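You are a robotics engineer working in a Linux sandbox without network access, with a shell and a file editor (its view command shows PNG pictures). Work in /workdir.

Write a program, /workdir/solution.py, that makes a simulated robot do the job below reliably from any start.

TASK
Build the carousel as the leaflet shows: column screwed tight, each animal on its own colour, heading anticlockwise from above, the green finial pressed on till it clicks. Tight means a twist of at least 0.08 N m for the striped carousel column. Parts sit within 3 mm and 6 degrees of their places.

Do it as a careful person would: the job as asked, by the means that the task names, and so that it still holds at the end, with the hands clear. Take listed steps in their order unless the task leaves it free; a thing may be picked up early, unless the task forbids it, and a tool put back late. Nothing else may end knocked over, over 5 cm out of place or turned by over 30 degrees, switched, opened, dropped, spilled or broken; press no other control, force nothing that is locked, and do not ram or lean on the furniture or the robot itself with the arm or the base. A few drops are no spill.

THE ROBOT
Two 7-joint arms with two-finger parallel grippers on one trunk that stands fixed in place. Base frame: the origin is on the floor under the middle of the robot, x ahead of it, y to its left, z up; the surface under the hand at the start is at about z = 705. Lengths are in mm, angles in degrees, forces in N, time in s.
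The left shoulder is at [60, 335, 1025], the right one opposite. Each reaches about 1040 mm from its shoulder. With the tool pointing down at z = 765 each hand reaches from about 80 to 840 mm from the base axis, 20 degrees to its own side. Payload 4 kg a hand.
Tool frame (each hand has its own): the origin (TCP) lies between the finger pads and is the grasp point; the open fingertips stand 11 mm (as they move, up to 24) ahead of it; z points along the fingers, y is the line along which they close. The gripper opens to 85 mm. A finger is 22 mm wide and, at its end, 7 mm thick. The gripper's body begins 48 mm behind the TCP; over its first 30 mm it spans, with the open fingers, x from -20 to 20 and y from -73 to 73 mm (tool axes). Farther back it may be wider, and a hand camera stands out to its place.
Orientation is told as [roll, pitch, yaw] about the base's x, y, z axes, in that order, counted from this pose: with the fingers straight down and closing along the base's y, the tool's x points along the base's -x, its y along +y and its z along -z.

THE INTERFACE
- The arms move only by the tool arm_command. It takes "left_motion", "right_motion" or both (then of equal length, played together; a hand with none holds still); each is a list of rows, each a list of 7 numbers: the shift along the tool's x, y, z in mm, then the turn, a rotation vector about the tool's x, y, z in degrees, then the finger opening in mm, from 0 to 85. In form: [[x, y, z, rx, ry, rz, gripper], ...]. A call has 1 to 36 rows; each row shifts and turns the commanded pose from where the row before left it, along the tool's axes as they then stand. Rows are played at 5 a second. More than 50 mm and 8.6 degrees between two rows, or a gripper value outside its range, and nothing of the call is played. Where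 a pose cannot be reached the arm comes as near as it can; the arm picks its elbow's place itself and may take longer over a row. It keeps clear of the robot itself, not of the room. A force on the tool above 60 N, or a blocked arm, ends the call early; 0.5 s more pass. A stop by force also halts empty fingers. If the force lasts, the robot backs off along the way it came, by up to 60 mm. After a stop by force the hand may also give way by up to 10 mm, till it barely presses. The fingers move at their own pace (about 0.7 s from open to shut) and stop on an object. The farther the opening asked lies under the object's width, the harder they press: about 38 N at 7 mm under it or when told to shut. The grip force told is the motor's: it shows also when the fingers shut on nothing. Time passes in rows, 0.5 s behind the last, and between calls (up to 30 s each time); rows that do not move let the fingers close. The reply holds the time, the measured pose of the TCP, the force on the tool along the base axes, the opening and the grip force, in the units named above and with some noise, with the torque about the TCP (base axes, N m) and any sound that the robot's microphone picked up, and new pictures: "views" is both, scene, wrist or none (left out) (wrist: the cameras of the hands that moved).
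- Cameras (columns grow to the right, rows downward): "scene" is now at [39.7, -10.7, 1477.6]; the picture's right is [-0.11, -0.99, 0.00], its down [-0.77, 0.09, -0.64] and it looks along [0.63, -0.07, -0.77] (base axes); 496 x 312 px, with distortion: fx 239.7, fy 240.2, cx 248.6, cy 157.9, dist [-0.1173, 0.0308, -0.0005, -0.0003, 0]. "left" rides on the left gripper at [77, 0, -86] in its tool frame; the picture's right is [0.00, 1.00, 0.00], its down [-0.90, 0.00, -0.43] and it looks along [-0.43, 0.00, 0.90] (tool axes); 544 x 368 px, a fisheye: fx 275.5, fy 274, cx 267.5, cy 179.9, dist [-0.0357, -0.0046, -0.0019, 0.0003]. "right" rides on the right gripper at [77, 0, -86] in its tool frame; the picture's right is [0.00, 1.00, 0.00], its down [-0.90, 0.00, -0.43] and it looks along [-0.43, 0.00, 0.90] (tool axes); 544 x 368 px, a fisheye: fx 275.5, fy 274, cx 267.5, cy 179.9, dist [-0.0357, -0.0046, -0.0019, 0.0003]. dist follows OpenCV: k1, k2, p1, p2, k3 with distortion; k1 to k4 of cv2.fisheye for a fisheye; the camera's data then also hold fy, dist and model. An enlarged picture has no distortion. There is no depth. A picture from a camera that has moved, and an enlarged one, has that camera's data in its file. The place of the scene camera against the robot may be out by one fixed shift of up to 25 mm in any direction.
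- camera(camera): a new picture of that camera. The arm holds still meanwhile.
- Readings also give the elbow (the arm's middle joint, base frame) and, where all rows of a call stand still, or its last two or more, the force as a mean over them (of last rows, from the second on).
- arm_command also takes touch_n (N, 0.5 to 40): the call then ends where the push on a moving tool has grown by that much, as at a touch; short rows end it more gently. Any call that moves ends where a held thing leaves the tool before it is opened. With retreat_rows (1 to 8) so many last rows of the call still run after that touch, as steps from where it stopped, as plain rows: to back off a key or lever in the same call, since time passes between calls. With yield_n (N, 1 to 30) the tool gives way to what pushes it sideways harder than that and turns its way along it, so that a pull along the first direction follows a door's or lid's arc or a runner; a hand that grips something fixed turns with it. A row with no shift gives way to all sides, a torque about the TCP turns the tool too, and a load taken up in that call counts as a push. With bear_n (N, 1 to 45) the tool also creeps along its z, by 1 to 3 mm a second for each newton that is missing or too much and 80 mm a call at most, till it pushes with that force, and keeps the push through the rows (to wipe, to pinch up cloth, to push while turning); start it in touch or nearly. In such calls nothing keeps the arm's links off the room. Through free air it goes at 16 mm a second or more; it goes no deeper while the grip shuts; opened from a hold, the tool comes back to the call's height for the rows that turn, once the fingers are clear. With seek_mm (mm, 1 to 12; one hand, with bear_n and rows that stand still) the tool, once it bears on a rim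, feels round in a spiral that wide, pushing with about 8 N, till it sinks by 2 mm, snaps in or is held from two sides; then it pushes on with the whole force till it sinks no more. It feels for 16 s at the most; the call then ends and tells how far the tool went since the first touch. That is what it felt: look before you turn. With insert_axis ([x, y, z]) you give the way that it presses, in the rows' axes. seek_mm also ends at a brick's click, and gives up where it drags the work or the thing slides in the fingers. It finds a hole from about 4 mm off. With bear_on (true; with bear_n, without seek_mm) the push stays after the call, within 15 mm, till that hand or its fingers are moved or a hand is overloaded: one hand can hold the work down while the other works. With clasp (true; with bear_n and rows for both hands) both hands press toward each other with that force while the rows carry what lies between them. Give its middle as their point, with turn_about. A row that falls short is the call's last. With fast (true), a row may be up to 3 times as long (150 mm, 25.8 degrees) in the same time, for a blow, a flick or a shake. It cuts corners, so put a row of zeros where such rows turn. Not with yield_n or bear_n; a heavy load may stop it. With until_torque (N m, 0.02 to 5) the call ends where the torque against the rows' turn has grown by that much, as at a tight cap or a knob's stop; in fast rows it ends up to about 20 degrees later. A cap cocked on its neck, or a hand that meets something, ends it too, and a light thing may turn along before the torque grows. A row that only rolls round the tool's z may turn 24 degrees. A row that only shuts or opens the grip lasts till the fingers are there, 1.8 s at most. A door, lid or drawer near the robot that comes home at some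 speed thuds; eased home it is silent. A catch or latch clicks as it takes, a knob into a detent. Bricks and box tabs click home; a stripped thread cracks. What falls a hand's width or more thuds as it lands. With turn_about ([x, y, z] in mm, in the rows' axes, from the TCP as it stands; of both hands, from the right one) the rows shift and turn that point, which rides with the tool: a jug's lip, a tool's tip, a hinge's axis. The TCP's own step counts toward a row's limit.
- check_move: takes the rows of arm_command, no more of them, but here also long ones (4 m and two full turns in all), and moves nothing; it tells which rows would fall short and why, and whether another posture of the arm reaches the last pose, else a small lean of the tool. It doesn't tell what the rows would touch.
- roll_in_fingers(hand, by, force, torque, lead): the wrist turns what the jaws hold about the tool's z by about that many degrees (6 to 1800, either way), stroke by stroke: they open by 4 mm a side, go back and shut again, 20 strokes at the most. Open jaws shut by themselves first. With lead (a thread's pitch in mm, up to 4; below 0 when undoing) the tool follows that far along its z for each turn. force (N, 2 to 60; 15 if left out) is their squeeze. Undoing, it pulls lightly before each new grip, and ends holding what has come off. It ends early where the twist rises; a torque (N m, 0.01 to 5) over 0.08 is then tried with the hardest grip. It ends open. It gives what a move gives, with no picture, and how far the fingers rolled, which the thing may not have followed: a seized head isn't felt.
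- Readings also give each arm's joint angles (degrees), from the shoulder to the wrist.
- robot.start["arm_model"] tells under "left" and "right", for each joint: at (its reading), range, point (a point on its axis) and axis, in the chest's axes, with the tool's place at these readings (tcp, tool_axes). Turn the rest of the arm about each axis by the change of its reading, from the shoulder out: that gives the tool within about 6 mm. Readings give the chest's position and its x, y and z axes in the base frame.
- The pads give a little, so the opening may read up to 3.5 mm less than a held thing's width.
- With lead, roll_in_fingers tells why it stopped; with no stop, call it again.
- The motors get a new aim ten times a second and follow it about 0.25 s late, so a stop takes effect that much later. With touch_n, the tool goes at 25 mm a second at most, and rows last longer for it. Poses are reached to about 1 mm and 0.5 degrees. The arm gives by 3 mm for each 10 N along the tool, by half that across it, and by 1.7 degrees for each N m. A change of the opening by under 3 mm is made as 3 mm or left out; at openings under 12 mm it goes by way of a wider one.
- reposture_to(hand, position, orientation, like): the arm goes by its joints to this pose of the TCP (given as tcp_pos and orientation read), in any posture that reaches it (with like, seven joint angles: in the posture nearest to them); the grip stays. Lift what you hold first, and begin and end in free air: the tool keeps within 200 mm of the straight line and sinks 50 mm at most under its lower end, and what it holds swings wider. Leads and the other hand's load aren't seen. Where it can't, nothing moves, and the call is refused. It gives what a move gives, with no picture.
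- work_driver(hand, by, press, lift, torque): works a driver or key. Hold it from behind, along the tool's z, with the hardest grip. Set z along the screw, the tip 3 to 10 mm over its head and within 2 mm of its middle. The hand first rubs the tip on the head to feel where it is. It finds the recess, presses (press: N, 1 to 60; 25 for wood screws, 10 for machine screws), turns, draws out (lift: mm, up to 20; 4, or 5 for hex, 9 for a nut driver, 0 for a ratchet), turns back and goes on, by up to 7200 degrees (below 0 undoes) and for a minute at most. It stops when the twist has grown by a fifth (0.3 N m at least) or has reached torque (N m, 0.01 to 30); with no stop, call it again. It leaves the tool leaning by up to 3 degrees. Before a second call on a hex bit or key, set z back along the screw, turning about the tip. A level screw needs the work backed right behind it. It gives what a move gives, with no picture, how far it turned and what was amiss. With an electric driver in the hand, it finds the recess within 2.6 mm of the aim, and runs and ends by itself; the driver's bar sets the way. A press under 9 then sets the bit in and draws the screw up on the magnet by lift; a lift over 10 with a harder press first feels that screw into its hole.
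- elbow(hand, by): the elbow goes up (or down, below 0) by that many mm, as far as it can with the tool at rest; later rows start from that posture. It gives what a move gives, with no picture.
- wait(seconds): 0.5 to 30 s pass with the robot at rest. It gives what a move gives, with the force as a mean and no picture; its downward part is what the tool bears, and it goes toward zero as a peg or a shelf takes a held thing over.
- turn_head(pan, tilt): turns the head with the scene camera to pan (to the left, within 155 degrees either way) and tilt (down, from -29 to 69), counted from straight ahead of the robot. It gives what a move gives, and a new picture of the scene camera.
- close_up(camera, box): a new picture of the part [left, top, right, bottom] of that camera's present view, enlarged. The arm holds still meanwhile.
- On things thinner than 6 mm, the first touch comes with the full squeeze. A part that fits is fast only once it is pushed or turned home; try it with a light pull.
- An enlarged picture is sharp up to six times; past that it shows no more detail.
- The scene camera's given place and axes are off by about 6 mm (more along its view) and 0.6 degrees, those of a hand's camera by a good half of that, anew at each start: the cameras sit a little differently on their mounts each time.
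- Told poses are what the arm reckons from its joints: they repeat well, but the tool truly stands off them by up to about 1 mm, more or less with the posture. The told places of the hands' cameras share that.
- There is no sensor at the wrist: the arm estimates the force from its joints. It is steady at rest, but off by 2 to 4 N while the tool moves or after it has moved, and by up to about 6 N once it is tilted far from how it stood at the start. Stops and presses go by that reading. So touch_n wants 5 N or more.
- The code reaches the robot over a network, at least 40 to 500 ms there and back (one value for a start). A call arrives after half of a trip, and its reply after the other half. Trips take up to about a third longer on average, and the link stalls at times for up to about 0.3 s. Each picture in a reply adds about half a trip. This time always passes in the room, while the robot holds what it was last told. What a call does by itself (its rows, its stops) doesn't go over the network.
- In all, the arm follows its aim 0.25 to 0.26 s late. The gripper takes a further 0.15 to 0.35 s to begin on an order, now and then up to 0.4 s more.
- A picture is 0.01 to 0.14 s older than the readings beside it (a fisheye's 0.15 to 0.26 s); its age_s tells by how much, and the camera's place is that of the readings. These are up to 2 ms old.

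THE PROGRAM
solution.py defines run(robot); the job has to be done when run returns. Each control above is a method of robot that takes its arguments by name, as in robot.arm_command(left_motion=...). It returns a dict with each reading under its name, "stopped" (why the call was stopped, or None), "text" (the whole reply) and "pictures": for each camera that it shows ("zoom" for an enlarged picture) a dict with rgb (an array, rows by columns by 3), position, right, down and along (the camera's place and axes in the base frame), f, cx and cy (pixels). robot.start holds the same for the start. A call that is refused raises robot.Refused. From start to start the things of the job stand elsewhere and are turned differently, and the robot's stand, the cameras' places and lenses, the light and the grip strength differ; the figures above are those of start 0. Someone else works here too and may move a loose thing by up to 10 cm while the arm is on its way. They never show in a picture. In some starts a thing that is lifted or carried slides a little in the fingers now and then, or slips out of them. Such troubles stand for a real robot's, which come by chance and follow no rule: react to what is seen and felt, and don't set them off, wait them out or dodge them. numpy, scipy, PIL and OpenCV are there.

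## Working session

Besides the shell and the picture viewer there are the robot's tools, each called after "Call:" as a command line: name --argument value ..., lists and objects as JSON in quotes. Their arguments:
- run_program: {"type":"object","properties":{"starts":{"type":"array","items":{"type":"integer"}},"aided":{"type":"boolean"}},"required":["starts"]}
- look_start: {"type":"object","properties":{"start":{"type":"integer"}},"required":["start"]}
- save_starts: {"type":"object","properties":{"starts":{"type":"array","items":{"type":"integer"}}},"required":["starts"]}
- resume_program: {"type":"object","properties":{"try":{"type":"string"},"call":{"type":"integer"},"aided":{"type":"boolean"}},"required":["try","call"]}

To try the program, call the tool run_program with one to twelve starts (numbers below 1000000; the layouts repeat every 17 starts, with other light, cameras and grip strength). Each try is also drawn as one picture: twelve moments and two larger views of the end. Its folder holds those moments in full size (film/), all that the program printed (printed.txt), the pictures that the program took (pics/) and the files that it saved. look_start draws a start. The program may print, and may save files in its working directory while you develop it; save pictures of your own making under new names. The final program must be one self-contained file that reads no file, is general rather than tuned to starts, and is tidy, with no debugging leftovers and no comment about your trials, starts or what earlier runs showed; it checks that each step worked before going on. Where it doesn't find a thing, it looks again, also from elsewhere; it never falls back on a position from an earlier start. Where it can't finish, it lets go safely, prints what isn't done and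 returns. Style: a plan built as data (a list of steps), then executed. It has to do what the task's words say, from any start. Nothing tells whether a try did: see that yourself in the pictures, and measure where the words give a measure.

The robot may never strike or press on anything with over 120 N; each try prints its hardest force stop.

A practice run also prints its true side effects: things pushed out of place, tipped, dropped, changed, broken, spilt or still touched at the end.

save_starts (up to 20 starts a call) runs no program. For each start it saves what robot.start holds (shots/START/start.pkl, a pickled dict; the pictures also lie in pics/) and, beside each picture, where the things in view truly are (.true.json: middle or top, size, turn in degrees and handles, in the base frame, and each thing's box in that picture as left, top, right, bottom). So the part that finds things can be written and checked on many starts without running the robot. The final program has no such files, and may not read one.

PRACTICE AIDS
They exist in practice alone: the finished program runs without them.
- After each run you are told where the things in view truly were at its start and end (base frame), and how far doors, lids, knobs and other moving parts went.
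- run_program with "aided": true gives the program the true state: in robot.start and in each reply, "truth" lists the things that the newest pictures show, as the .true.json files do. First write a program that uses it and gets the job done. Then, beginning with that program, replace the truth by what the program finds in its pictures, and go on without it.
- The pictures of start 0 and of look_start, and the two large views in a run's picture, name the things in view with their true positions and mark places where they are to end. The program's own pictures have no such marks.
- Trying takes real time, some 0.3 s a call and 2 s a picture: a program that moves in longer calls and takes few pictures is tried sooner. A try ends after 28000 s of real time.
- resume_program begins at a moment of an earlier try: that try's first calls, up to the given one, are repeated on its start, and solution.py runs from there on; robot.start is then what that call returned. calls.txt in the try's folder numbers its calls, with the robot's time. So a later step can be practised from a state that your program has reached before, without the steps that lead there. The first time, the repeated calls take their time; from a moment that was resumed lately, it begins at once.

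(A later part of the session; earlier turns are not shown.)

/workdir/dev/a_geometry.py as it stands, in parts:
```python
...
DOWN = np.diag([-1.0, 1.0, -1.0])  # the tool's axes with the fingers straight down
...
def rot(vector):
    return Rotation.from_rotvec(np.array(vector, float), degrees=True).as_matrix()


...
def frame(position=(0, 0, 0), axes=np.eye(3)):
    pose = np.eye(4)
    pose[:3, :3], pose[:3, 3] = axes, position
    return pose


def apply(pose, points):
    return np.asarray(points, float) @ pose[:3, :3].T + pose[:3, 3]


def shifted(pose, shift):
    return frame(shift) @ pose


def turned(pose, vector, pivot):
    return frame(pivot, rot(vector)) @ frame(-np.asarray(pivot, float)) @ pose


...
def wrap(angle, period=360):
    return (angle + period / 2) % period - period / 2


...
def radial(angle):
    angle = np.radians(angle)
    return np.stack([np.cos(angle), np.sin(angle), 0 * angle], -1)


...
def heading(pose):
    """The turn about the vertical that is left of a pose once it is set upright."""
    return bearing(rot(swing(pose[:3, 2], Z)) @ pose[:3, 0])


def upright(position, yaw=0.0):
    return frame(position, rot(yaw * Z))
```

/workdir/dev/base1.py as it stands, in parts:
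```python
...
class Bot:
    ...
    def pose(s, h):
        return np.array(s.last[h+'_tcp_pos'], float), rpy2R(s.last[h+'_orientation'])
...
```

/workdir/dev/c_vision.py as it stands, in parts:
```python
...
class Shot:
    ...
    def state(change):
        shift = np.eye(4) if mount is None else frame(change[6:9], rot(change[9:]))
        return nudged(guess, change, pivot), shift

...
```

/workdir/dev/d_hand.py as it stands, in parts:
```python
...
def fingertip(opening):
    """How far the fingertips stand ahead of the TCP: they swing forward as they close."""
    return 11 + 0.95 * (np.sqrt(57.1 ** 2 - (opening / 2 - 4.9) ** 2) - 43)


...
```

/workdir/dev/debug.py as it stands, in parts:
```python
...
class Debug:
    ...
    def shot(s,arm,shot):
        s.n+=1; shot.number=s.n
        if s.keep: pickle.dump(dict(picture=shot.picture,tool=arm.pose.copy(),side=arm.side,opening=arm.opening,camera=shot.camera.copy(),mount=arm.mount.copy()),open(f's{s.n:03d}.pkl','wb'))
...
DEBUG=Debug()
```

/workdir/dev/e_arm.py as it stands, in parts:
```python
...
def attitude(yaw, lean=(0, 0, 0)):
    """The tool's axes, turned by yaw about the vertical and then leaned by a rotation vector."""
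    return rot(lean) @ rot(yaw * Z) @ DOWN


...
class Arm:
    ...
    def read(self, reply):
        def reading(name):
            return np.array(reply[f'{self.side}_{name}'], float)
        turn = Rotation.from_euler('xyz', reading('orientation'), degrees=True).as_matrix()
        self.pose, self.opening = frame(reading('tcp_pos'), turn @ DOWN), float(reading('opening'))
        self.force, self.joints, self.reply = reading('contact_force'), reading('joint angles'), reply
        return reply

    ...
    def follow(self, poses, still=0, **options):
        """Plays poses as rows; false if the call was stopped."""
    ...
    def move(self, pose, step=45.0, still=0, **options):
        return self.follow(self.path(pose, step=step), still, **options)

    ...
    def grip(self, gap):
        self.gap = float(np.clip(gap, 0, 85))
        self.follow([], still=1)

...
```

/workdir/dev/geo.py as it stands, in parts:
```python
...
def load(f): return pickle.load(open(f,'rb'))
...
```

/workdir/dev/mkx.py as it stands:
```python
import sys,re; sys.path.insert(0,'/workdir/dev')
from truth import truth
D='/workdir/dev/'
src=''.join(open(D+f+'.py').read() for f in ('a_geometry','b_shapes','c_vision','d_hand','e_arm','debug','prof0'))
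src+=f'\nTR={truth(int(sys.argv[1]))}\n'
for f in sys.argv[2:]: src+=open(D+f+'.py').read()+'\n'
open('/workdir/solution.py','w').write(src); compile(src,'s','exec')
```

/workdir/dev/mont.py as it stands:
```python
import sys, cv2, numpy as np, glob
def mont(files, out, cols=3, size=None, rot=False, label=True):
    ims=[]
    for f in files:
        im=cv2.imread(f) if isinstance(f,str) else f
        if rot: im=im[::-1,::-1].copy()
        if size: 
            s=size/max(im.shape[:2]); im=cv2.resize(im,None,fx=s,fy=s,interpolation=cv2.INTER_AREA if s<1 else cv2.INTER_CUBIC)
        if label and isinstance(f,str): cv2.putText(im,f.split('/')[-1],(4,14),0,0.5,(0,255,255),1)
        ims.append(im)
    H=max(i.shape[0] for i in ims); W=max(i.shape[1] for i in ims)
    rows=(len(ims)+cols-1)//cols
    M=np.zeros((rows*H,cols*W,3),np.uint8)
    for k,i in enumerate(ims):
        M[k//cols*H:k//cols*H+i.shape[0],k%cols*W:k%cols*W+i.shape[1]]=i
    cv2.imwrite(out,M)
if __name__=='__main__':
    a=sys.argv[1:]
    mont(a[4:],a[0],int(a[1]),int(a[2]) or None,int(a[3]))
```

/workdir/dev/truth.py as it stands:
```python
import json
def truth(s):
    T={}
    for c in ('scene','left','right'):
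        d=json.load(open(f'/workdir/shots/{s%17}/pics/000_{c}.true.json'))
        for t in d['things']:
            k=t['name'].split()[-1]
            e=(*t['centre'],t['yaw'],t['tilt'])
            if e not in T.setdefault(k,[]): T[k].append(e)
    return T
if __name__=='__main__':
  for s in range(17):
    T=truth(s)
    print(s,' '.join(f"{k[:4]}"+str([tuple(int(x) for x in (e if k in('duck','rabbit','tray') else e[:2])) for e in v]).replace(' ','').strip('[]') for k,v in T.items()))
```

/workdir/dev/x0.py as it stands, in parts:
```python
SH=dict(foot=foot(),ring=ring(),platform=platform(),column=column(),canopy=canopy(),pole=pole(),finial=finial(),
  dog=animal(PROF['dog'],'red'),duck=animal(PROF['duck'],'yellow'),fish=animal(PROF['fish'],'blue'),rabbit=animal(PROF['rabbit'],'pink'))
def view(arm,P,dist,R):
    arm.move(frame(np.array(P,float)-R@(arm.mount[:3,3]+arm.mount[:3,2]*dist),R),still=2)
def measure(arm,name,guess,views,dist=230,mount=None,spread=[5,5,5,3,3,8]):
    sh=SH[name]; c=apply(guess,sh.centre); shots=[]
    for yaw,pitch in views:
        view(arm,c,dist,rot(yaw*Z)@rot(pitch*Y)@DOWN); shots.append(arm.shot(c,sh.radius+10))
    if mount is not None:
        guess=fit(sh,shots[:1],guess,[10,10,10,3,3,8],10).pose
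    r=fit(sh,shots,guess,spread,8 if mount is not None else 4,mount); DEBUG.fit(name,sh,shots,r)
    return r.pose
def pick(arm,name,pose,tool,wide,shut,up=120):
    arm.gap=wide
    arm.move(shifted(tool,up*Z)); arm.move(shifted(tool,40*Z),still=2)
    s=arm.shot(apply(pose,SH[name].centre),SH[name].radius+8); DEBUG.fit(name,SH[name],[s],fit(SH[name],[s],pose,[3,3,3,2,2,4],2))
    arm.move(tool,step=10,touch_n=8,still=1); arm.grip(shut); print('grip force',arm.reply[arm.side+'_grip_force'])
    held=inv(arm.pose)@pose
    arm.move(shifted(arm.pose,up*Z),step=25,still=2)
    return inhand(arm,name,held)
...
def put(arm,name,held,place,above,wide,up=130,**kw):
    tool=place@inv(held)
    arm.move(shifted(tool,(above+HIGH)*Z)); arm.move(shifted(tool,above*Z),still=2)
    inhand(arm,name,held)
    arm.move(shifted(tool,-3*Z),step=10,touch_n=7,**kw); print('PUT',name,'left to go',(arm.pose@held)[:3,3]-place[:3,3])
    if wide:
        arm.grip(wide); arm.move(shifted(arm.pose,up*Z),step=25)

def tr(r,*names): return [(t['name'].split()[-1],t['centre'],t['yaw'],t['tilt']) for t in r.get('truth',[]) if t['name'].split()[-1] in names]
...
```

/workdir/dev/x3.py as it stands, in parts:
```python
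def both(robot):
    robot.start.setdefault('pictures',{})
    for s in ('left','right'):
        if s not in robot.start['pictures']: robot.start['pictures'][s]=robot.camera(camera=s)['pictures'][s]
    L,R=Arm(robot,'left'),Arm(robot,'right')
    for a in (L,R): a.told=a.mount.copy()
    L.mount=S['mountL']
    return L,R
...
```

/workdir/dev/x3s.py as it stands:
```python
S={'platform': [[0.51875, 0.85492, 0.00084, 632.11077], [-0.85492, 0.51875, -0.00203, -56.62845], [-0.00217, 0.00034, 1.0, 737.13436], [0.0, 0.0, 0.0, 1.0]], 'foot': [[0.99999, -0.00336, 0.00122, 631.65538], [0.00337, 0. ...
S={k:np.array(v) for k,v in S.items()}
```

Call:
resume_program --try "007_start9" --call 97 --aided true

```text
start 9: the program ran to its end; ended at 390 s after 153 calls; force stops 0; side effects: none; picture: runs/011_start9/film.png
truly, at the start (base frame, mm): carousel foot middle [632.0, -57.0, 741.0], turned 178.0 degrees; wooden spacer ring middle [716.0, 115.0, 717.0], turned -93.0 degrees; carousel platform middle [674.0, 268.0, 725.0], turned -73.0 degrees; carousel pole middle [560.0, -245.0, 761.0], turned -90.0 degrees; carousel pole middle [610.0, -245.0, 761.0], turned -90.0 degrees; carousel pole middle [660.0, -245.0, 761.0], turned -90.0 degrees; carousel pole middle [710.0, -245.0, 761.0], turned -90.0 degrees; carousel dog middle [558.0, 308.0, 732.0], turned -85.0 degrees; carousel duck middle [547.0, -334.0, 731.0], turned 85.0 degrees; carousel fish middle [555.0, 194.0, 729.0], turned -105.0 degrees; carousel rabbit middle [549.0, -435.0, 733.0], turned -80.0 degrees; carousel canopy middle [665.0, -395.0, 730.0], turned -80.0 degrees; striped carousel column middle [636.0, 120.0, 765.0], turned -93.0 degrees; carousel finial middle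 [560.0, 116.0, 724.0], turned -93.0 degrees; wooden play tray middle [641.0, 219.0, 712.0], turned -93.0 degrees; wooden play tray middle [635.0, -350.0, 718.0], turned -90.0 degrees
truly, at the end (base frame, mm): carousel foot middle [629.0, -57.0, 741.0], turned -169.0 degrees; carousel platform middle [630.0, -57.0, 751.0], turned -91.0 degrees; carousel pole middle [667.0, -95.0, 790.0], turned -124.0 degrees; carousel pole middle [668.0, -21.0, 790.0], turned -46.0 degrees; carousel pole middle [594.0, -17.0, 790.0], turned -120.0 degrees; carousel pole middle [591.0, -94.0, 790.0], turned -43.0 degrees; carousel dog middle [558.0, 308.0, 732.0], turned -85.0 degrees; carousel duck middle [547.0, -338.0, 731.0], turned 85.0 degrees; carousel fish middle [555.0, 194.0, 729.0], turned -105.0 degrees; carousel rabbit middle [549.0, -439.0, 733.0], turned -80.0 degrees; carousel canopy middle [665.0, -398.0, 730.0], turned -80.0 degrees; striped carousel column middle [629.0, -57.0, 820.0], turned -100.0 degrees; carousel finial middle [560.0, 116.0, 724.0], turned -93.0 degrees; wooden play tray middle [634.0, -354.0, 718.0], turned -90.0 degrees; left birch drawer middle [631.0, -56.0, 591.0], slid to 0.0 (shut 0.0, open 304.0); blue stacking ring middle [835.0, -270.0, 714.0], turned -90.0 degrees
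truly, parts that move: left birch drawer slides from 0 (shut) to 304 (open) mm: 0 at the start, 0 to 0 on the way, 0 at the end; middle birch drawer slides from 0 (shut) to 304 (open) mm: 0 at the start, 0 to 0 on the way, 0 at the end
to go [0.31 0.41 2.42]
   t358 r 0  F [ 0.8 -0.1 -0.4] M [0.06 0.28 0.09] o 24.4 q [ 15  49 -16  72  14  61  12]  
   t359 r 3 [591.1 -93.7 905.6] err [-0.8  0.1 -0.6] [ 0.14  0.   -0.  ] F [-0.9 -1.1 -0.7] M [ 0.19  0.03 -0.08] o 24.4 q [ 15  45 -17  67  13  70  13]  
      TRUTH [('platform', [630.0, -57.0, 751.0], -91.0, 0), ('pole', [667.0, -95.0, 790.0], -124.0, 1), ('pole', [668.0, -21.0, 790.0], -46.0, 0), ('pole', [594.0, -17.0, 790.0], -120.0, 3), ('pole', [591.0, -94.0, 790.0], -43.0, 0)]
   t361 r 5 [602.6 -65.8 949.6] err [ 0.61 -0.23  0.61] [ 0.29  0.53 -0.19] F [-1.3  0.3 -0.4] M [-0.11 -0.22 -0.01] o 24.4 q [ 22  30  -9  91  13  35 -17]  
   t364 r 10 [628.1 -68.6 950.5] err [-0.03 -0.23 -0.24] [-0.3  -0.38 -0.04] F [-2.5 -0.2 -1. ] M [ 0.1  -0.22 -0.07] o 24.4 q [ -2  49 -39  63  12  67  62]  
 FIT platform [27, 28] [629.61 -57.   735.54] yaw -45.8 tilt [-0.25 -0.09] 0.87 909
   t368 r 10 [ 638.8 -104.3  927.6] err [ 0.44 -0.25  0.59] [ 0.15 -0.16  0.14] F [-0.2  0.5 -0.3] M [ 0.   -0.03 -0.17] o 24.4 q [ 16  33  -8  90  10  32 -10]  
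   t371 r 10 [ 665.2 -112.1  928.3] err [-0.21  0.23 -0.76] [-0.1   0.19 -0.03] F [-1.1 -0.8 -0.2] M [ 0.17 -0.17  0.  ] o 24.4 q [ -5  54 -40  57  13  70  67]  
 FIT pole [29, 30] [667.34 -94.48 740.  ] yaw -0.0 tilt [ 0.03 -0.29] 0.87 54
   t374 r 10 [639.8 -29.5 927.1] err [ 0.37 -0.4   0.42] [ 0.24 -0.13  0.08] F [-0.7 -0.3 -0.8] M [ 0.01 -0.08  0.03] o 24.4 q [ 25  37  -7  83  14  36 -19]  
   t377 r 10 [666.  -37.5 927.8] err [-0.47 -0.12 -0.93] [-0.5   0.38 -0.26] F [-1.9 -1.4 -0.3] M [ 0.3  -0.29 -0.06] o 24.4 q [  4  56 -38  50  13  72  62]  
 FIT pole [31, 32] [667.73 -20.75 738.7 ] yaw -0.0 tilt [ 0.14 -0.23] 0.5 31
   t380 r 10 [564.6 -28.2 927.1] err [ 0.12 -0.16  0.54] [ 0.46 -0.47  0.03] F [-1.2  0.4  0.8] M [-0.13 -0.08 -0.11] o 24.4 q [ 32  29  -3  97  15  29 -26]  
   t384 r 10 [591.9 -35.8 928. ] err [ 0.37  0.52 -0.61] [-0.3   0.47 -0.03] F [-1.9 -0.8 -0.4] M [ 0.16 -0.25 -0.07] o 24.4 q [  0  48 -42  71  14  61  56]  
 FIT pole [33, 34] [593.29 -17.95 738.8 ] yaw -0.0 tilt [-1.27  1.22] 0.71 44
   t387 r 10 [ 563.1 -103.5  927.4] err [-0.31 -0.52  0.51] [ 0.07 -0.19  0.1 ] F [-0.6  0.2 -1.8] M [ 0.16  0.   -0.09] o 24.4 q [ 20  25  -8 104  13  26 -17]  
   t390 r 10 [ 590.3 -110.8  928.6] err [-0.16  0.46 -0.34] [ 0.1  -0.19  0.23] F [-2.  -1.4 -1.5] M [ 0.37 -0.17 -0.21] o 24.4 q [-10  45 -43  77  12  60  64]  
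 FIT pole [35, 36] [591.46 -94.02 739.44] yaw -0.0 tilt [-0.17 -0.22] 0.77 48
```

```bash
cd /workdir; cut -c1-330 runs/011_start9/printed.txt | sed 's/err \[0. 0. 0.\] \[0. 0. 0.\]//'| grep -E "bear|TRUTH|FIT|PUT|touch|hand|mount|Error|line"
```

```text
   t136 l 1 [633.2 -56.3 838.9]  F [-0.8  2.2 11.3] M [ 0.09  0.15 -0.07] o 25.6 q [ 26  68 -31  34  29  82 146] {'bear_n': 12} 
   t157 l 1 [629.7 -57.4 831.6]  F [-3.2  2.3 13.7] M [ 0.17  0.05 -0.04] o 26.0 q [ 38  65  12  37 -11  78 160] {'bear_n': 14, 'until_torque': 0.3} 
   t178 l 1 [630.8 -57.1 830.7]  F [-6.2 -0.5 14.1] M [ 0.02  0.05 -0.18] o 26.0 q [ 37  65  10  37 -10  78 160] {'bear_n': 14, 'until_torque': 0.3} 
   t197 l 1 [633.2 -56.6 828.8]  F [-0.3 -2.3 -0.8] M [ 0.29 -0.1  -0.11] o 25.6 q [ 37  65  12  37 -11  79 142] {'bear_n': 14, 'until_torque': 0.3} ['stopped in row 14 (left hand): the torque grew by the amount asked; the commanded pose is now the measured one']
      TRUTH [('foot', [633.0, -57.0, 741.0], 177.0, 0), ('column', [633.0, -57.0, 821.0], -113.0, 0)]
   t207 l 1 [630.8 -55.9 839.1]  F [-2.7  1.2  6.7] M [0.08 0.03 0.03] o 25.6 q [ 45  67  42  38 -39  83  32] {'bear_n': 22} 
   t208 l 0  F [-6.4  3.9 20. ] M [ 0.12  0.14 -0.23] o 25.6 q [ 45  67  42  39 -39  83  33] {'bear_n': 22} 
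   t211 l 1 [632.6 -58.2 829.9]  F [-1.6  0.4 19. ] M [0.18 0.3  0.06] o 25.6 q [ 44  66  36  39 -34  80  61] {'bear_n': 22} 
   t212 l 0  F [-2.7  1.2 21.8] M [0.2  0.34 0.02] o 25.6 q [ 44  66  36  39 -34  80  61] {'bear_n': 22} 
      TRUTH [('foot', [633.0, -58.0, 741.0], 176.0, 0), ('column', [633.0, -58.0, 820.0], -115.0, 0)]
      TRUTH [('foot', [633.0, -58.0, 741.0], -164.0, 0), ('column', [633.0, -58.0, 820.0], -95.0, 0)]
   t223 l 1 [634.4 -57.5 826.2]  F [-2.   0.4 20.2] M [0.25 0.15 0.49] o 25.6 q [ 41  66  28  38 -27  79  88] {'bear_n': 22} 
      TRUTH [('foot', [634.0, -59.0, 741.0], -168.0, 0), ('column', [634.0, -59.0, 820.0], -99.0, 0)]
 FIT canopy [1, 2, 3, 4] [ 664.89 -394.66  711.1 ] yaw -34.7 tilt [ 0.09 -0.05] 0.93 2756
mount [0.58 1.39 9.51] [-0.25  0.28 -0.26]
 FIT platform [5, 6] [629.57 -57.03 735.75] yaw -44.7 tilt [ 0.03 -0.14] 0.99 1313
 FIT pole [7, 8] [ 559.29 -247.23  711.25] yaw 0.0 tilt [-1.63  0.19] 0.91 163
 FIT pole [9] [ 556.86 -244.67  708.61] yaw -0.0 tilt [-0.06  0.9 ] 0.81 221
   t270 r 4 [ 559.7 -243.9  809.3] err [0.08 0.57 1.09] [ 0.13 -0.09  0.2 ] F [-1.   0.7 -0.2] M [ 0.   -0.06  0.06] o 27.9 q [17 42 11 92 -8 47 -3] {'touch_n': 8} 
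 FIT pole_held [10] [ 559.05 -246.36  839.3 ] yaw 0.0 tilt [-1.73 -0.97] 0.92 142
  in hand change [-0.11 -0.79  2.23] [ 0.1   1.06 -0.02]
 FIT pole_held [11] [667.53 -93.84 757.85] yaw -29.9 tilt [ 0.05 -0.29] 0.97 142
  in hand change [-0.58 -1.    1.25] [0.12 0.03 0.01]
   t278 r 3 [668.1 -92.9 836.6] err [0.56 1.   4.57] [ 0.09 -0.17  0.1 ] F [-2.8 -1.1  6.5] M [ 0.21 -0.06 -0.11] o 8.1 q [ 28  58  18  52 -16  71 -43] {'touch_n': 7} 
PUT pole left to go [0.86 1.16 1.57]
      TRUTH [('platform', [629.0, -57.0, 751.0], -87.0, 0), ('pole', [668.0, -92.0, 790.0], -120.0, 1), ('pole', [609.0, -246.0, 761.0], -90.0, 0), ('pole', [659.0, -246.0, 761.0], -90.0, 0), ('pole', [709.0, -246.0, 761.0], -90.0, 0)]
 FIT pole [12, 13] [ 608.76 -248.65  710.99] yaw -0.0 tilt [-1.61  0.22] 0.94 167
 FIT pole [14] [ 606.74 -245.88  708.4 ] yaw 0.1 tilt [-0.08  0.73] 0.83 227
   t296 r 4 [ 608.  -246.2  808. ] err [-1.13 -0.28  0.05] [0.21 0.08 0.  ] F [-0.6 -1.2 -0.5] M [ 0.11 -0.04 -0.09] o 28.3 q [12 47  6 81 -4 53 -6] {'touch_n': 8} 
 FIT pole_held [15] [ 608.08 -247.95  838.64] yaw -0.1 tilt [-1.34 -0.08] 0.95 143
  in hand change [-1.46 -1.86  2.63] [0.67 0.3  0.12]
 FIT pole_held [16] [664.82 -18.55 758.7 ] yaw 45.4 tilt [ 0.69 -0.71] 0.53 89
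  in hand change [-0.74 -1.7   1.05] [-0.01  0.82  0.11]
   t305 r 3 [665.8 -19.1 836.6] err [0.21 0.65 5.38] [ 0.12 -0.13  0.2 ] F [-0.5 -0.3  0.9] M [ 0.06 -0.06  0.18] o 8.1 q [26 63 -4 40  3 77 17] {'touch_n': 7} ["stopped in row 3 (right hand): the force on the tool changed by as much as was asked; the commanded pose now lies on the row's line, as far along as the tool got"]
PUT pole left to go [0.44 0.85 2.38]
      TRUTH [('platform', [629.0, -57.0, 751.0], -89.0, 0), ('pole', [667.0, -94.0, 790.0], -122.0, 0), ('pole', [665.0, -18.0, 790.0], -44.0, 1), ('pole', [659.0, -248.0, 761.0], -90.0, 0), ('pole', [709.0, -247.0, 761.0], -90.0, 0)]
 FIT pole [17, 18] [ 658.93 -246.19  710.5 ] yaw -0.0 tilt [ 0.79 -0.1 ] 0.75 219
 FIT pole [19] [ 656.98 -246.99  708.55] yaw -0.0 tilt [-0.03  0.18] 0.79 215
   t322 r 5 [ 659.6 -247.9  807. ] err [ 0.83 -0.37 -0.49] [0.21 0.3  0.3 ] F [-0.6 -0.5 -0.2] M [-0.04  0.11  0.15] o 28.3 q [ 6 53 -2 68  0 59 -7] {'touch_n': 8} 
 FIT pole_held [20] [ 656.29 -246.23  838.14] yaw 0.2 tilt [ 0.77 -0.9 ] 0.97 138
  in hand change [-1.74  0.35  2.96] [-0.13  0.8  -0.18]
 FIT pole_held [21] [590.21 -18.68 756.48] yaw -30.0 tilt [ 0.18 -0.1 ] 0.84 121
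  in hand change [-1.23  0.38  1.21] [-0.09  0.09 -0.08]
   t330 r 3 [592.7 -20.4 834.9] err [0.41 0.27 4.71] [-0.09  0.05 -0.1 ] F [-0.9 -0.1  1.8] M [ 0.07  0.02 -0.01] o 8.1 q [ 32  52   5  63  -5  65 -57] {'touch_n': 7} ["stopped in row 3 (right hand): the force on the tool changed by as much as was asked; the commanded pose now lies on the row's line, as far along as the tool got
PUT pole left to go [0.32 0.11 1.71]
      TRUTH [('platform', [630.0, -58.0, 751.0], -90.0, 0), ('pole', [667.0, -94.0, 790.0], -123.0, 1), ('pole', [669.0, -22.0, 790.0], -45.0, 3), ('pole', [592.0, -20.0, 790.0], -120.0, 0), ('pole', [709.0, -247.0, 761.0], -90.0, 0)]
 FIT pole [22, 23] [ 708.22 -249.63  711.13] yaw -0.0 tilt [-1.71  0.21] 0.94 182
 FIT pole [24] [ 708.5  -246.78  709.94] yaw 0.1 tilt [-0.07 -0.38] 0.78 213
   t347 r 4 [ 708.3 -246.8  808. ] err [-0.29 -0.06 -0.08] [ 0.01  0.09 -0.2 ] F [-0.7 -0.3  0.2] M [0.14 0.1  0.08] o 28.3 q [  6  60  -5  52   6  69 -11] {'touch_n': 8} 
 FIT pole_held [25] [ 707.18 -247.84  836.8 ] yaw 0.5 tilt [-1.59 -1.24] 0.99 154
  in hand change [-1.22 -1.82  4.  ] [ 0.42  1.45 -0.51]
 FIT pole_held [26] [592.91 -92.92 757.31] yaw 45.5 tilt [ 0.83 -0.6 ] 0.53 83
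  in hand change [ 1.25 -0.93  0.56] [ 0.27  0.92 -0.01]
   t356 r 3 [591.9 -93.8 836.2] err [0.3  0.67 5.42] [-0.15  0.    0.2 ] F [ 0.8 -0.1  0.6] M [0.04 0.29 0.07] o 8.1 q [ 15  49 -16  72  14  61  12] {'touch_n': 7} ["stopped in row 3 (right hand): the force on the tool changed by as much as was asked; the commanded pose now lies on the row's line, as far along as the tool got"]
PUT pole left to go [0.31 0.41 2.42]
      TRUTH [('platform', [630.0, -57.0, 751.0], -91.0, 0), ('pole', [667.0, -95.0, 790.0], -124.0, 1), ('pole', [668.0, -21.0, 790.0], -46.0, 0), ('pole', [594.0, -17.0, 790.0], -120.0, 3), ('pole', [591.0, -94.0, 790.0], -43.0, 0)]
 FIT platform [27, 28] [629.61 -57.   735.54] yaw -45.8 tilt [-0.25 -0.09] 0.87 909
 FIT pole [29, 30] [667.34 -94.48 740.  ] yaw -0.0 tilt [ 0.03 -0.29] 0.87 54
 FIT pole [31, 32] [667.73 -20.75 738.7 ] yaw -0.0 tilt [ 0.14 -0.23] 0.5 31
 FIT pole [33, 34] [593.29 -17.95 738.8 ] yaw -0.0 tilt [-1.27  1.22] 0.71 44
 FIT pole [35, 36] [591.46 -94.02 739.44] yaw -0.0 tilt [-0.17 -0.22] 0.77 48
```

```bash
cd /workdir/runs/011_start9; python3 ../../dev/mont.py ../../tmp/m.png 4 480 0 f007_pole.jpg f008_pole.jpg f009_pole.jpg f010_pole_held.jpg f011_pole_held.jpg f016_pole_held.jpg f033_pole.jpg f034_pole.jpg f006_platform.jpg f028_platform.jpg f031_pole.jpg f002_canopy.jpg
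```

```text
[ WARN:0@0.048] global loadsave.cpp:275 findDecoder imread_('f002_canopy.jpg'): can't open/read file: check file path/integrity
Traceback (most recent call last):
  File "/workdir/runs/011_start9/../../dev/mont.py", line 19, in <module>
    mont(a[4:],a[0],int(a[1]),int(a[2]) or None,int(a[3]))
    ~~~~^^^^^^^^^^^^^^^^^^^^^^^^^^^^^^^^^^^^^^^^^^^^^^^^^^
  File "/workdir/runs/011_start9/../../dev/mont.py", line 8, in mont
    s=size/max(im.shape[:2]); im=cv2.resize(im,None,fx=s,fy=s,interpolation=cv2.INTER_AREA if s<1 else cv2.INTER_CUBIC)
               ^^^^^^^^
AttributeError: 'NoneType' object has no attribute 'shape'
```

View /workdir/tmp/m.png

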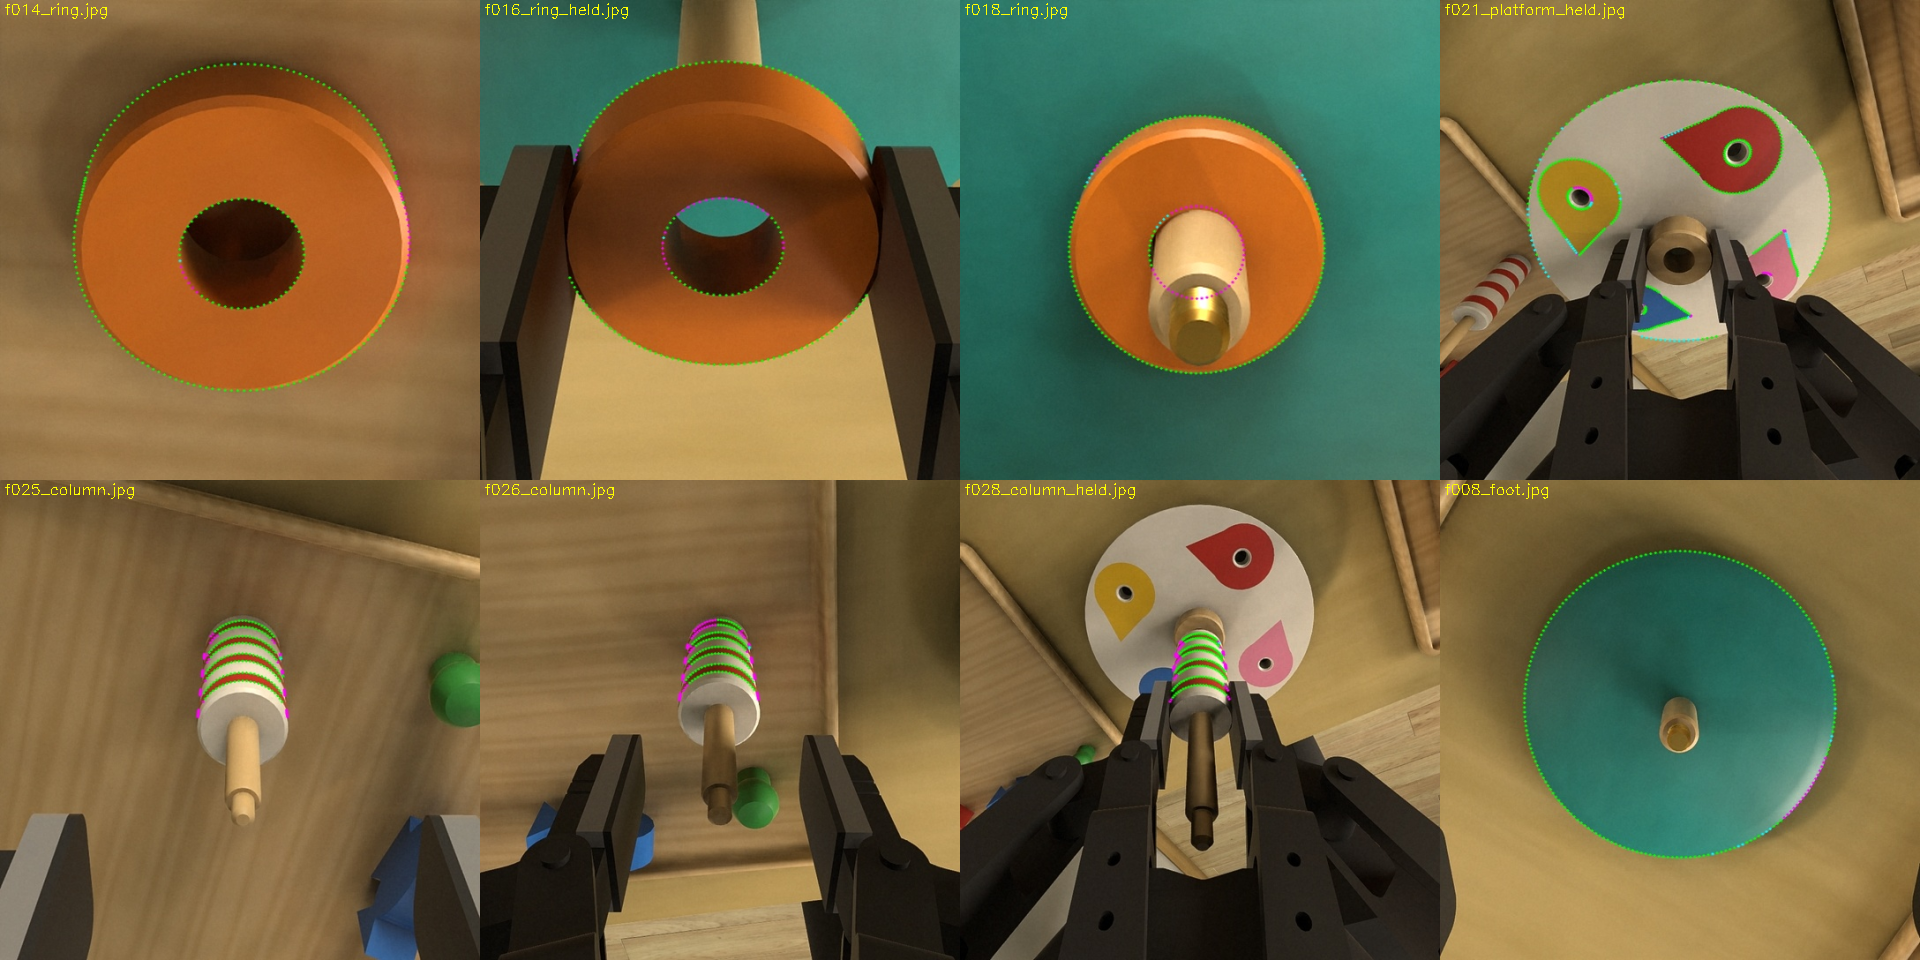

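```bash
cd /workdir/runs/011_start9; python3 ../../dev/mont.py ../../tmp/m.png 4 440 0 f007_pole.jpg f008_pole.jpg f009_pole.jpg f010_pole_held.jpg f011_pole_held.jpg f016_pole_held.jpg f033_pole.jpg f034_pole.jpg f006_platform.jpg f028_platform.jpg f031_pole.jpg f003_canopy.jpg
```

```text
(no output)
```

View /workdir/tmp/m.png

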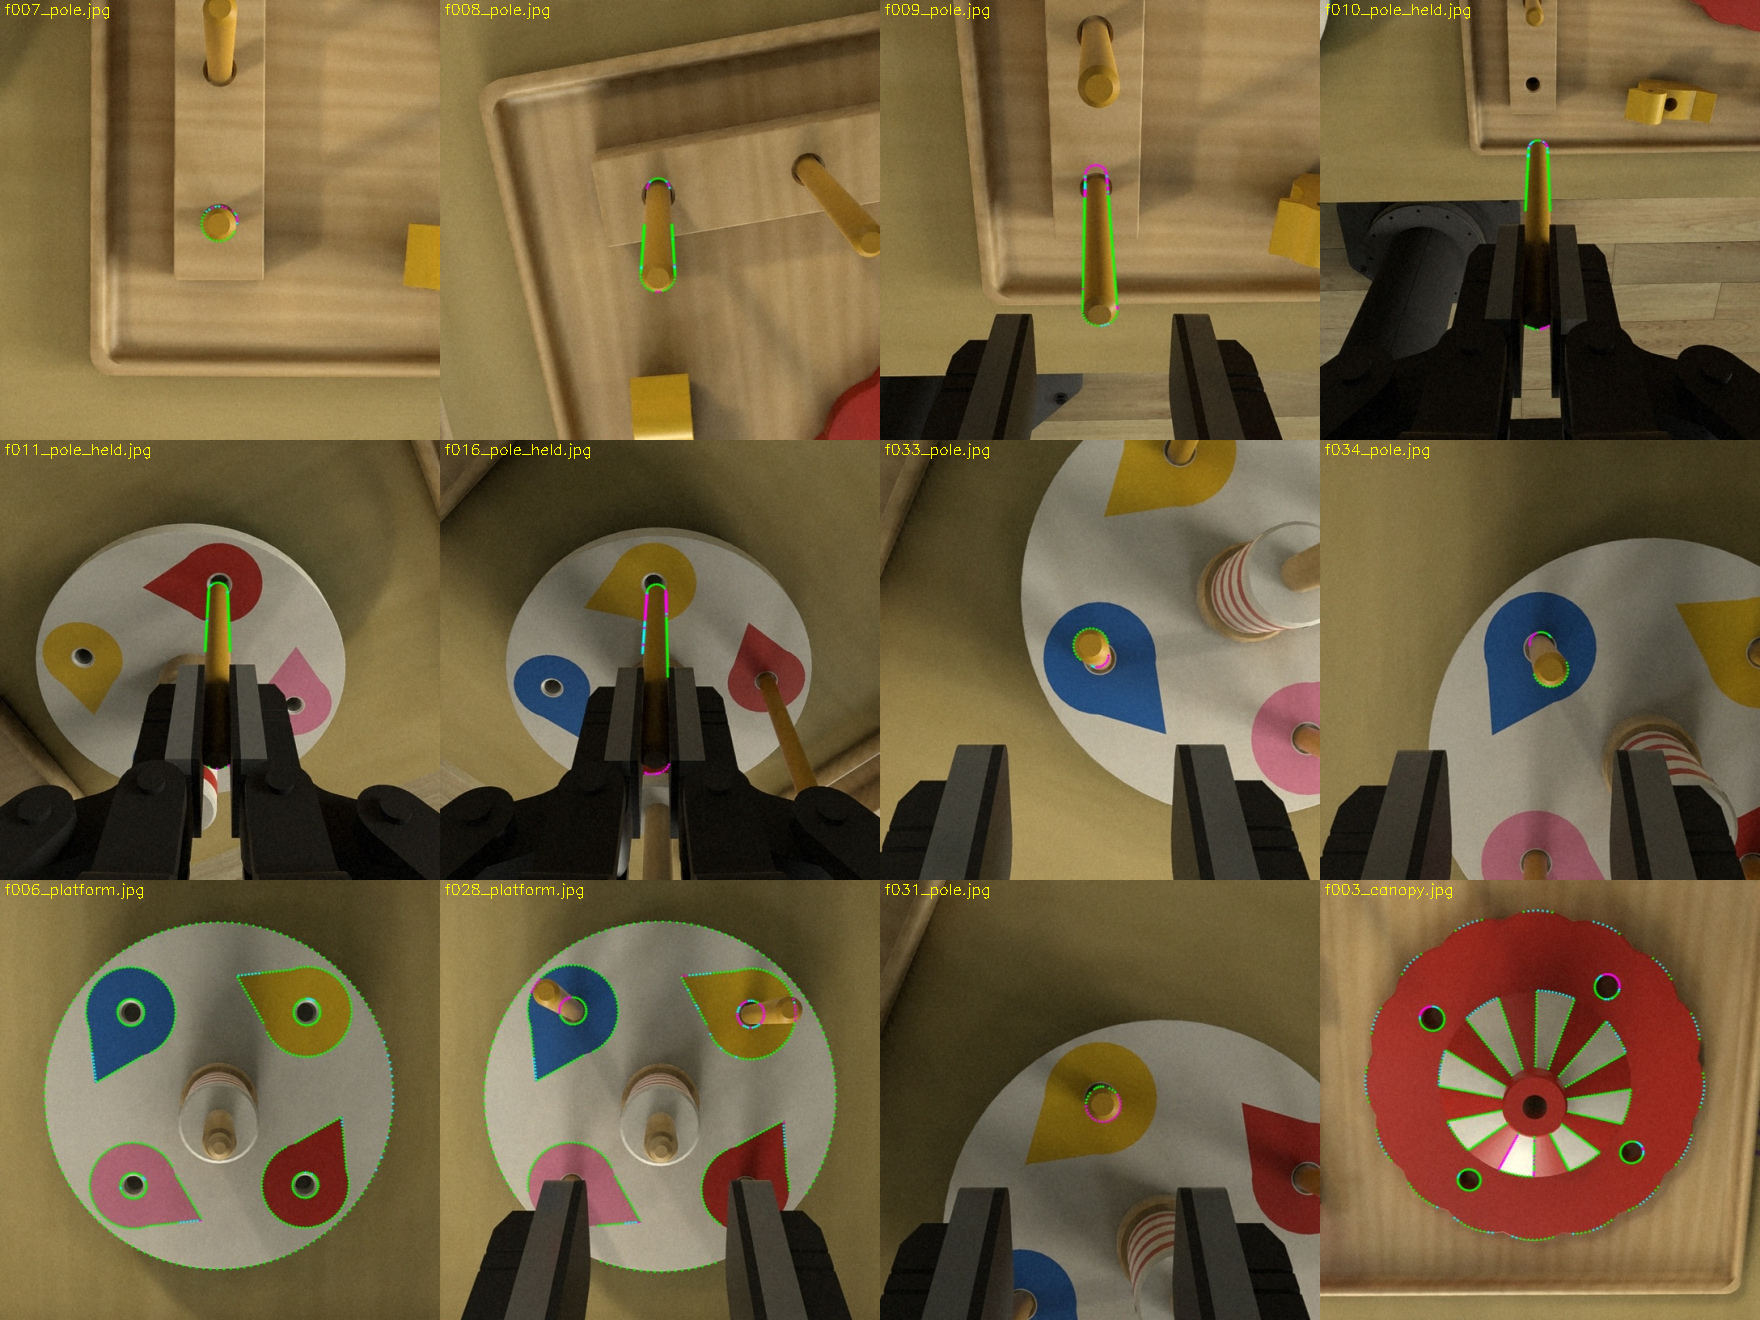

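```bash
cd /workdir && tail -2 runs/011_start9/calls.txt; python3 - <<'E'
import pickle,numpy as np
S=pickle.load(open('runs/011_start9/state.pkl','rb'))
open('dev/x3s.py','w').write('S='+repr({k:np.round(v,5).tolist() for k,v in S.items()})+'\nS={k:np.array(v) for k,v in S.items()}\n')
s=open('dev/x3.py').read()
open('dev/x0.py','a').write(s[:s.index('def run')].replace("L.mount=S['mountL']","L.mount=S['mountL']; R.mount=S['mountR']"))
E
cat > dev/x4.py <<'E'
def run(robot):
    L,R=both(robot)
    def T(arm,*n):
        t=tr(robot.camera(camera=arm.side),*n); print('      TRUTH',t); return t
    def animal(arm,name,guess,P,k,lean,up,zc,zt):
        DEBUG.verbose=False
        arm.gap=85
        arm.move(frame([guess[0,3],guess[1,3],950],attitude(180)))
        p=measure(arm,name,guess,[(180,-5),(180+70*(-arm.sign),-5)],220)
        p=upright(p[:3,3],heading(p))
        z=rot(lean*X)@-Z; x=up*np.cross(X,z); Rg=np.stack([x,np.cross(z,x),z],1)
        x0,x1=SH[name].section[:,0].min(),SH[name].section[:,0].max()
        tip=np.array([(x0+x1)/2,(zc-zt)*np.tan(np.radians(lean)),zt])
        g=p@frame(tip-fingertip(x1-x0)*z,Rg)
        DEBUG.verbose=True
        held=pick(arm,name,p,g,x1-x0+14,0,170)
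        place=upright(apply(P,53*radial(90*k)+14*Z),heading(P)+90*k+90)
        put(arm,name,held,place,97,x1-x0+10,up=110)
        T(arm,name,'pole','platform')
    def spin(arm,P,k,by):
        b=heading(P)+90*k; arm.gap=20
        g=frame(apply(P,53*radial(90*k)+109*Z),attitude(b))
        arm.move(shifted(g,70*Z)); arm.move(g,step=10,touch_n=7); arm.grip(12)
        n=int(abs(by)/6)
        arm.follow([turned(g,by*t/n*Z,P[:3,3]) for t in range(1,n+1)],still=2)
        arm.grip(22); arm.move(shifted(arm.pose,70*Z)); T(arm,'pole','platform')
        return turned(P,by*Z,P[:3,3])
    P=upright([629.8,-57,737],-45.8)
    animal(R,'rabbit',upright([549,-439,711],-80),P,3,25,1,18,8)
    R.move(frame([420,-420,980],attitude(200)))
    animal(L,'fish',upright([555,194,711],-105),P,2,25,-1,19,8)
    P=measure(L,'platform',P,[(150,15)],300)
    P=spin(L,P,1,90) if 0 else spin(L,P,2,90)
    P=measure(L,'platform',P,[(150,15)],300)
    P=spin(L,P,1,90)
    P=measure(L,'platform',P,[(150,15)],300)
    P=upright([*P[:2,3],737],heading(P))
    animal(L,'dog',upright([558,308,711],-85),P,0,25,1,30,13)
    P=measure(L,'platform',P,[(150,15)],300); P=upright([*P[:2,3],737],heading(P))
    L.move(frame([420,420,980],attitude(150)))
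    animal(R,'duck',upright([547,-338,711],85),P,1,22,1,29,13)
    P=measure(R,'platform',P,[(200,15)],300); P=upright([*P[:2,3],737],heading(P))
    for yaw in (200,270):
        view(R,P[:3,3]+90*Z,250,rot(yaw*Z)@rot(-8*Y)@DOWN); R.shot(P[:3,3]+70*Z,85)
    R.move(frame([600,-300,950],attitude(180)))
    C=measure(R,'canopy',upright([665,-398,711],-35),[(180,10)],270); C=upright(C[:3,3],heading(C))
    held=pick(R,'canopy',C,frame(C[:3,3]+(27+fingertip(26))*Z,attitude(180)),42,0,200)
    HI=globals(); HI['HIGH']=20
    put(R,'canopy',held,upright(P[:3,3]+92*Z,heading(C)+wrap(heading(P)-heading(C),90)),52,40,up=50)
    T(R,'pole','platform','canopy')
    R.move(frame([420,-420,980],attitude(200)))
    L.move(frame([560,116,950],attitude(180)))
    N=measure(L,'finial',upright([560,116,711]),[(180,-5),(110,-5)],200); N=upright(N[:3,3])
    held=pick(L,'finial',N,frame(N[:3,3]+(4+fingertip(23))*Z,attitude(170)),40,0,190)
    put(L,'finial',held,upright(P[:3,3]+130*Z,-20),15,36,up=25)
    T(L,'finial','canopy','column')
    L.grip(0); L.move(frame(P[:3,3]+(130+27+24)*Z,L.pose[:3,:3]),step=5,touch_n=5)
    for f in (10,20,30,40,45):
        L.follow([],still=8,bear_n=f); T(L,'finial','canopy','column')
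    L.move(shifted(L.pose,40*Z)); L.move(frame([420,420,980],attitude(150)))
E
python3 dev/mkx.py 9 x0 x3s x4
```

```text
249 390.1 s close_up
250 390.4 s camera
```

Call:
resume_program --try "011_start9" --call 250 --aided true

```text
start 9: the program ran to its end; ended at 635 s after 158 calls; force stops 0; side effects: none; picture: runs/012_start9/film.png
truly, at the start (base frame, mm): carousel foot middle [632.0, -57.0, 741.0], turned 178.0 degrees; wooden spacer ring middle [716.0, 115.0, 717.0], turned -93.0 degrees; carousel platform middle [674.0, 268.0, 725.0], turned -73.0 degrees; carousel pole middle [560.0, -245.0, 761.0], turned -90.0 degrees; carousel pole middle [610.0, -245.0, 761.0], turned -90.0 degrees; carousel pole middle [660.0, -245.0, 761.0], turned -90.0 degrees; carousel pole middle [710.0, -245.0, 761.0], turned -90.0 degrees; carousel dog middle [558.0, 308.0, 732.0], turned -85.0 degrees; carousel duck middle [547.0, -334.0, 731.0], turned 85.0 degrees; carousel fish middle [555.0, 194.0, 729.0], turned -105.0 degrees; carousel rabbit middle [549.0, -435.0, 733.0], turned -80.0 degrees; carousel canopy middle [665.0, -395.0, 730.0], turned -80.0 degrees; striped carousel column middle [636.0, 120.0, 765.0], turned -93.0 degrees; carousel finial middle [560.0, 116.0, 724.0], turned -93.0 degrees; wooden play tray middle [641.0, 219.0, 712.0], turned -93.0 degrees; wooden play tray middle [635.0, -350.0, 718.0], turned -90.0 degrees
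truly, at the end (base frame, mm): carousel foot middle [630.0, -58.0, 741.0], turned -169.0 degrees; carousel platform middle [630.0, -58.0, 751.0], turned 75.0 degrees; carousel pole middle [602.0, -14.0, 790.0], turned 42.0 degrees; carousel pole middle [585.0, -86.0, 790.0], turned 116.0 degrees; carousel pole middle [658.0, -103.0, 790.0], turned 48.0 degrees; carousel pole middle [675.0, -30.0, 790.0], turned 121.0 degrees; carousel dog middle [602.0, -13.0, 772.0], turned -148.0 degrees; carousel duck middle [585.0, -86.0, 771.0], turned -61.0 degrees; carousel fish middle [472.0, 150.0, 715.0], turned -147.0 degrees; carousel rabbit middle [529.0, -187.0, 724.0], turned -134.0 degrees; carousel canopy middle [630.0, -58.0, 847.0], turned -100.0 degrees; striped carousel column middle [630.0, -58.0, 820.0], turned -100.0 degrees; carousel finial middle [630.0, -58.0, 880.0], turned 169.0 degrees; wooden play tray middle [634.0, -354.0, 718.0], turned -90.0 degrees; wooden play tray middle [641.0, 219.0, 712.0], turned -93.0 degrees; middle birch drawer middle [631.0, -478.0, 591.0], slid to 0.0 (shut 0.0, open 304.0)
truly, parts that move: left birch drawer slides from 0 (shut) to 304 (open) mm: 0 at the start, 0 to 0 on the way, 0 at the end; middle birch drawer slides from 0 (shut) to 304 (open) mm: 0 at the start, 0 to 0 on the way, 0 at the end; top grey drawer slides from 0 (shut) to 296 (open) mm: 0 at the start, 0 to 0 on the way, 0 at the end
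s was asked; the commanded pose now lies on the row's line, as far along as the tool got"]
PUT finial left to go [ 0.5  -0.18 13.09]
   t615 l 0  F [-0.3 -0.6 -0.2] M [ 0.12 -0.14 -0.13] o 36.0 q [35 63  5 27 -5 90 -3]  
   t616 l 1 [628.4 -57.5 933.2] err [-0.6 -0.1 -0.3] [ 0.14  0.04 -0.  ] F [-0.5 -1.2 -1.3] M [ 0.32 -0.11 -0.16] o 36.0 q [35 63  5 22 -5 95 -3]  
      TRUTH [('canopy', [629.0, -57.0, 855.0], -106.0, 2), ('column', [629.0, -57.0, 820.0], -100.0, 0), ('finial', [628.0, -57.0, 888.0], 163.0, 2)]
   t617 l 0  F [-0.1 -0.6 -0.3] M [ 0.22 -0.08 -0.13] o 0.0 q [35 63  5 22 -5 95 -3]  
   t619 l 4 [628.9 -57.1 924.7] err [-0.28  0.39  6.7 ] [-0.  0. -0.] F [-0.9 -1.  -0.1] M [ 0.23 -0.14 -0.11] o 0.0 q [35 63  5 24 -5 93 -3] {'touch_n': 5} ["stopped in row 4 (left hand): the force on the tool changed by as much as was asked; the commanded pose now lies on the row's line, as far along as the tool got"]
   t621 l 0  F [-1.9  0.5  8.8] M [ 0.31 -0.06 -0.11] o 0.0 q [35 62  5 26 -5 92 -3] {'bear_n': 10} 
      TRUTH [('canopy', [629.0, -57.0, 854.0], -104.0, 3), ('column', [630.0, -57.0, 820.0], -100.0, 0), ('finial', [629.0, -57.0, 886.0], 165.0, 3)]
   t624 l 0  F [-3.5  2.4 20. ] M [ 0.29  0.12 -0.21] o 0.0 q [35 62  5 28 -5 90 -3] {'bear_n': 20} ['heard: snap']
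      TRUTH [('canopy', [630.0, -58.0, 847.0], -101.0, 0), ('column', [630.0, -58.0, 820.0], -100.0, 0), ('finial', [630.0, -58.0, 880.0], 169.0, 0)]
   t626 l 0  F [-4.9  3.9 30.2] M [ 0.3   0.16 -0.19] o 0.0 q [35 61  5 29 -5 89 -3] {'bear_n': 30} 
      TRUTH [('canopy', [630.0, -58.0, 847.0], -100.0, 0), ('column', [630.0, -58.0, 820.0], -100.0, 0), ('finial', [630.0, -58.0, 880.0], 169.0, 1)]
   t628 l 0  F [-8.   6.4 40.6] M [ 0.36  0.28 -0.21] o 0.0 q [35 61  5 29 -5 88 -2] {'bear_n': 40} 
      TRUTH [('canopy', [630.0, -58.0, 847.0], -100.0, 0), ('column', [630.0, -58.0, 820.0], -100.0, 0), ('finial', [631.0, -58.0, 880.0], 169.0, 1)]
   t630 l 0  F [-8.7  5.8 45.4] M [ 0.39  0.33 -0.21] o 0.0 q [35 61  5 30 -5 88 -2] {'bear_n': 45} 
      TRUTH [('canopy', [630.0, -58.0, 847.0], -100.0, 0), ('column', [631.0, -58.0, 820.0], -100.0, 0), ('finial', [631.0, -59.0, 880.0], 169.0, 1)]
   t631 l 1 [629.6 -57.6 917.8] err [ -1.4   0.1 -39.3] [1.16 1.41 0.  ] F [ 1.1 -1.1  0.5] M [ 0.28  0.   -0.19] o 0.0 q [35 63  5 25 -5 92 -3]  
   t635 l 12 [422.  418.4 981.1] err [ 2.  -1.6  1.1] [ 0.19  0.12 -0.1 ] F [ 0.4 -1.3 -1.1] M [ 0.27  0.06 -0.19] o 0.0 q [ -6  13  10 105  -2  63  46]
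```

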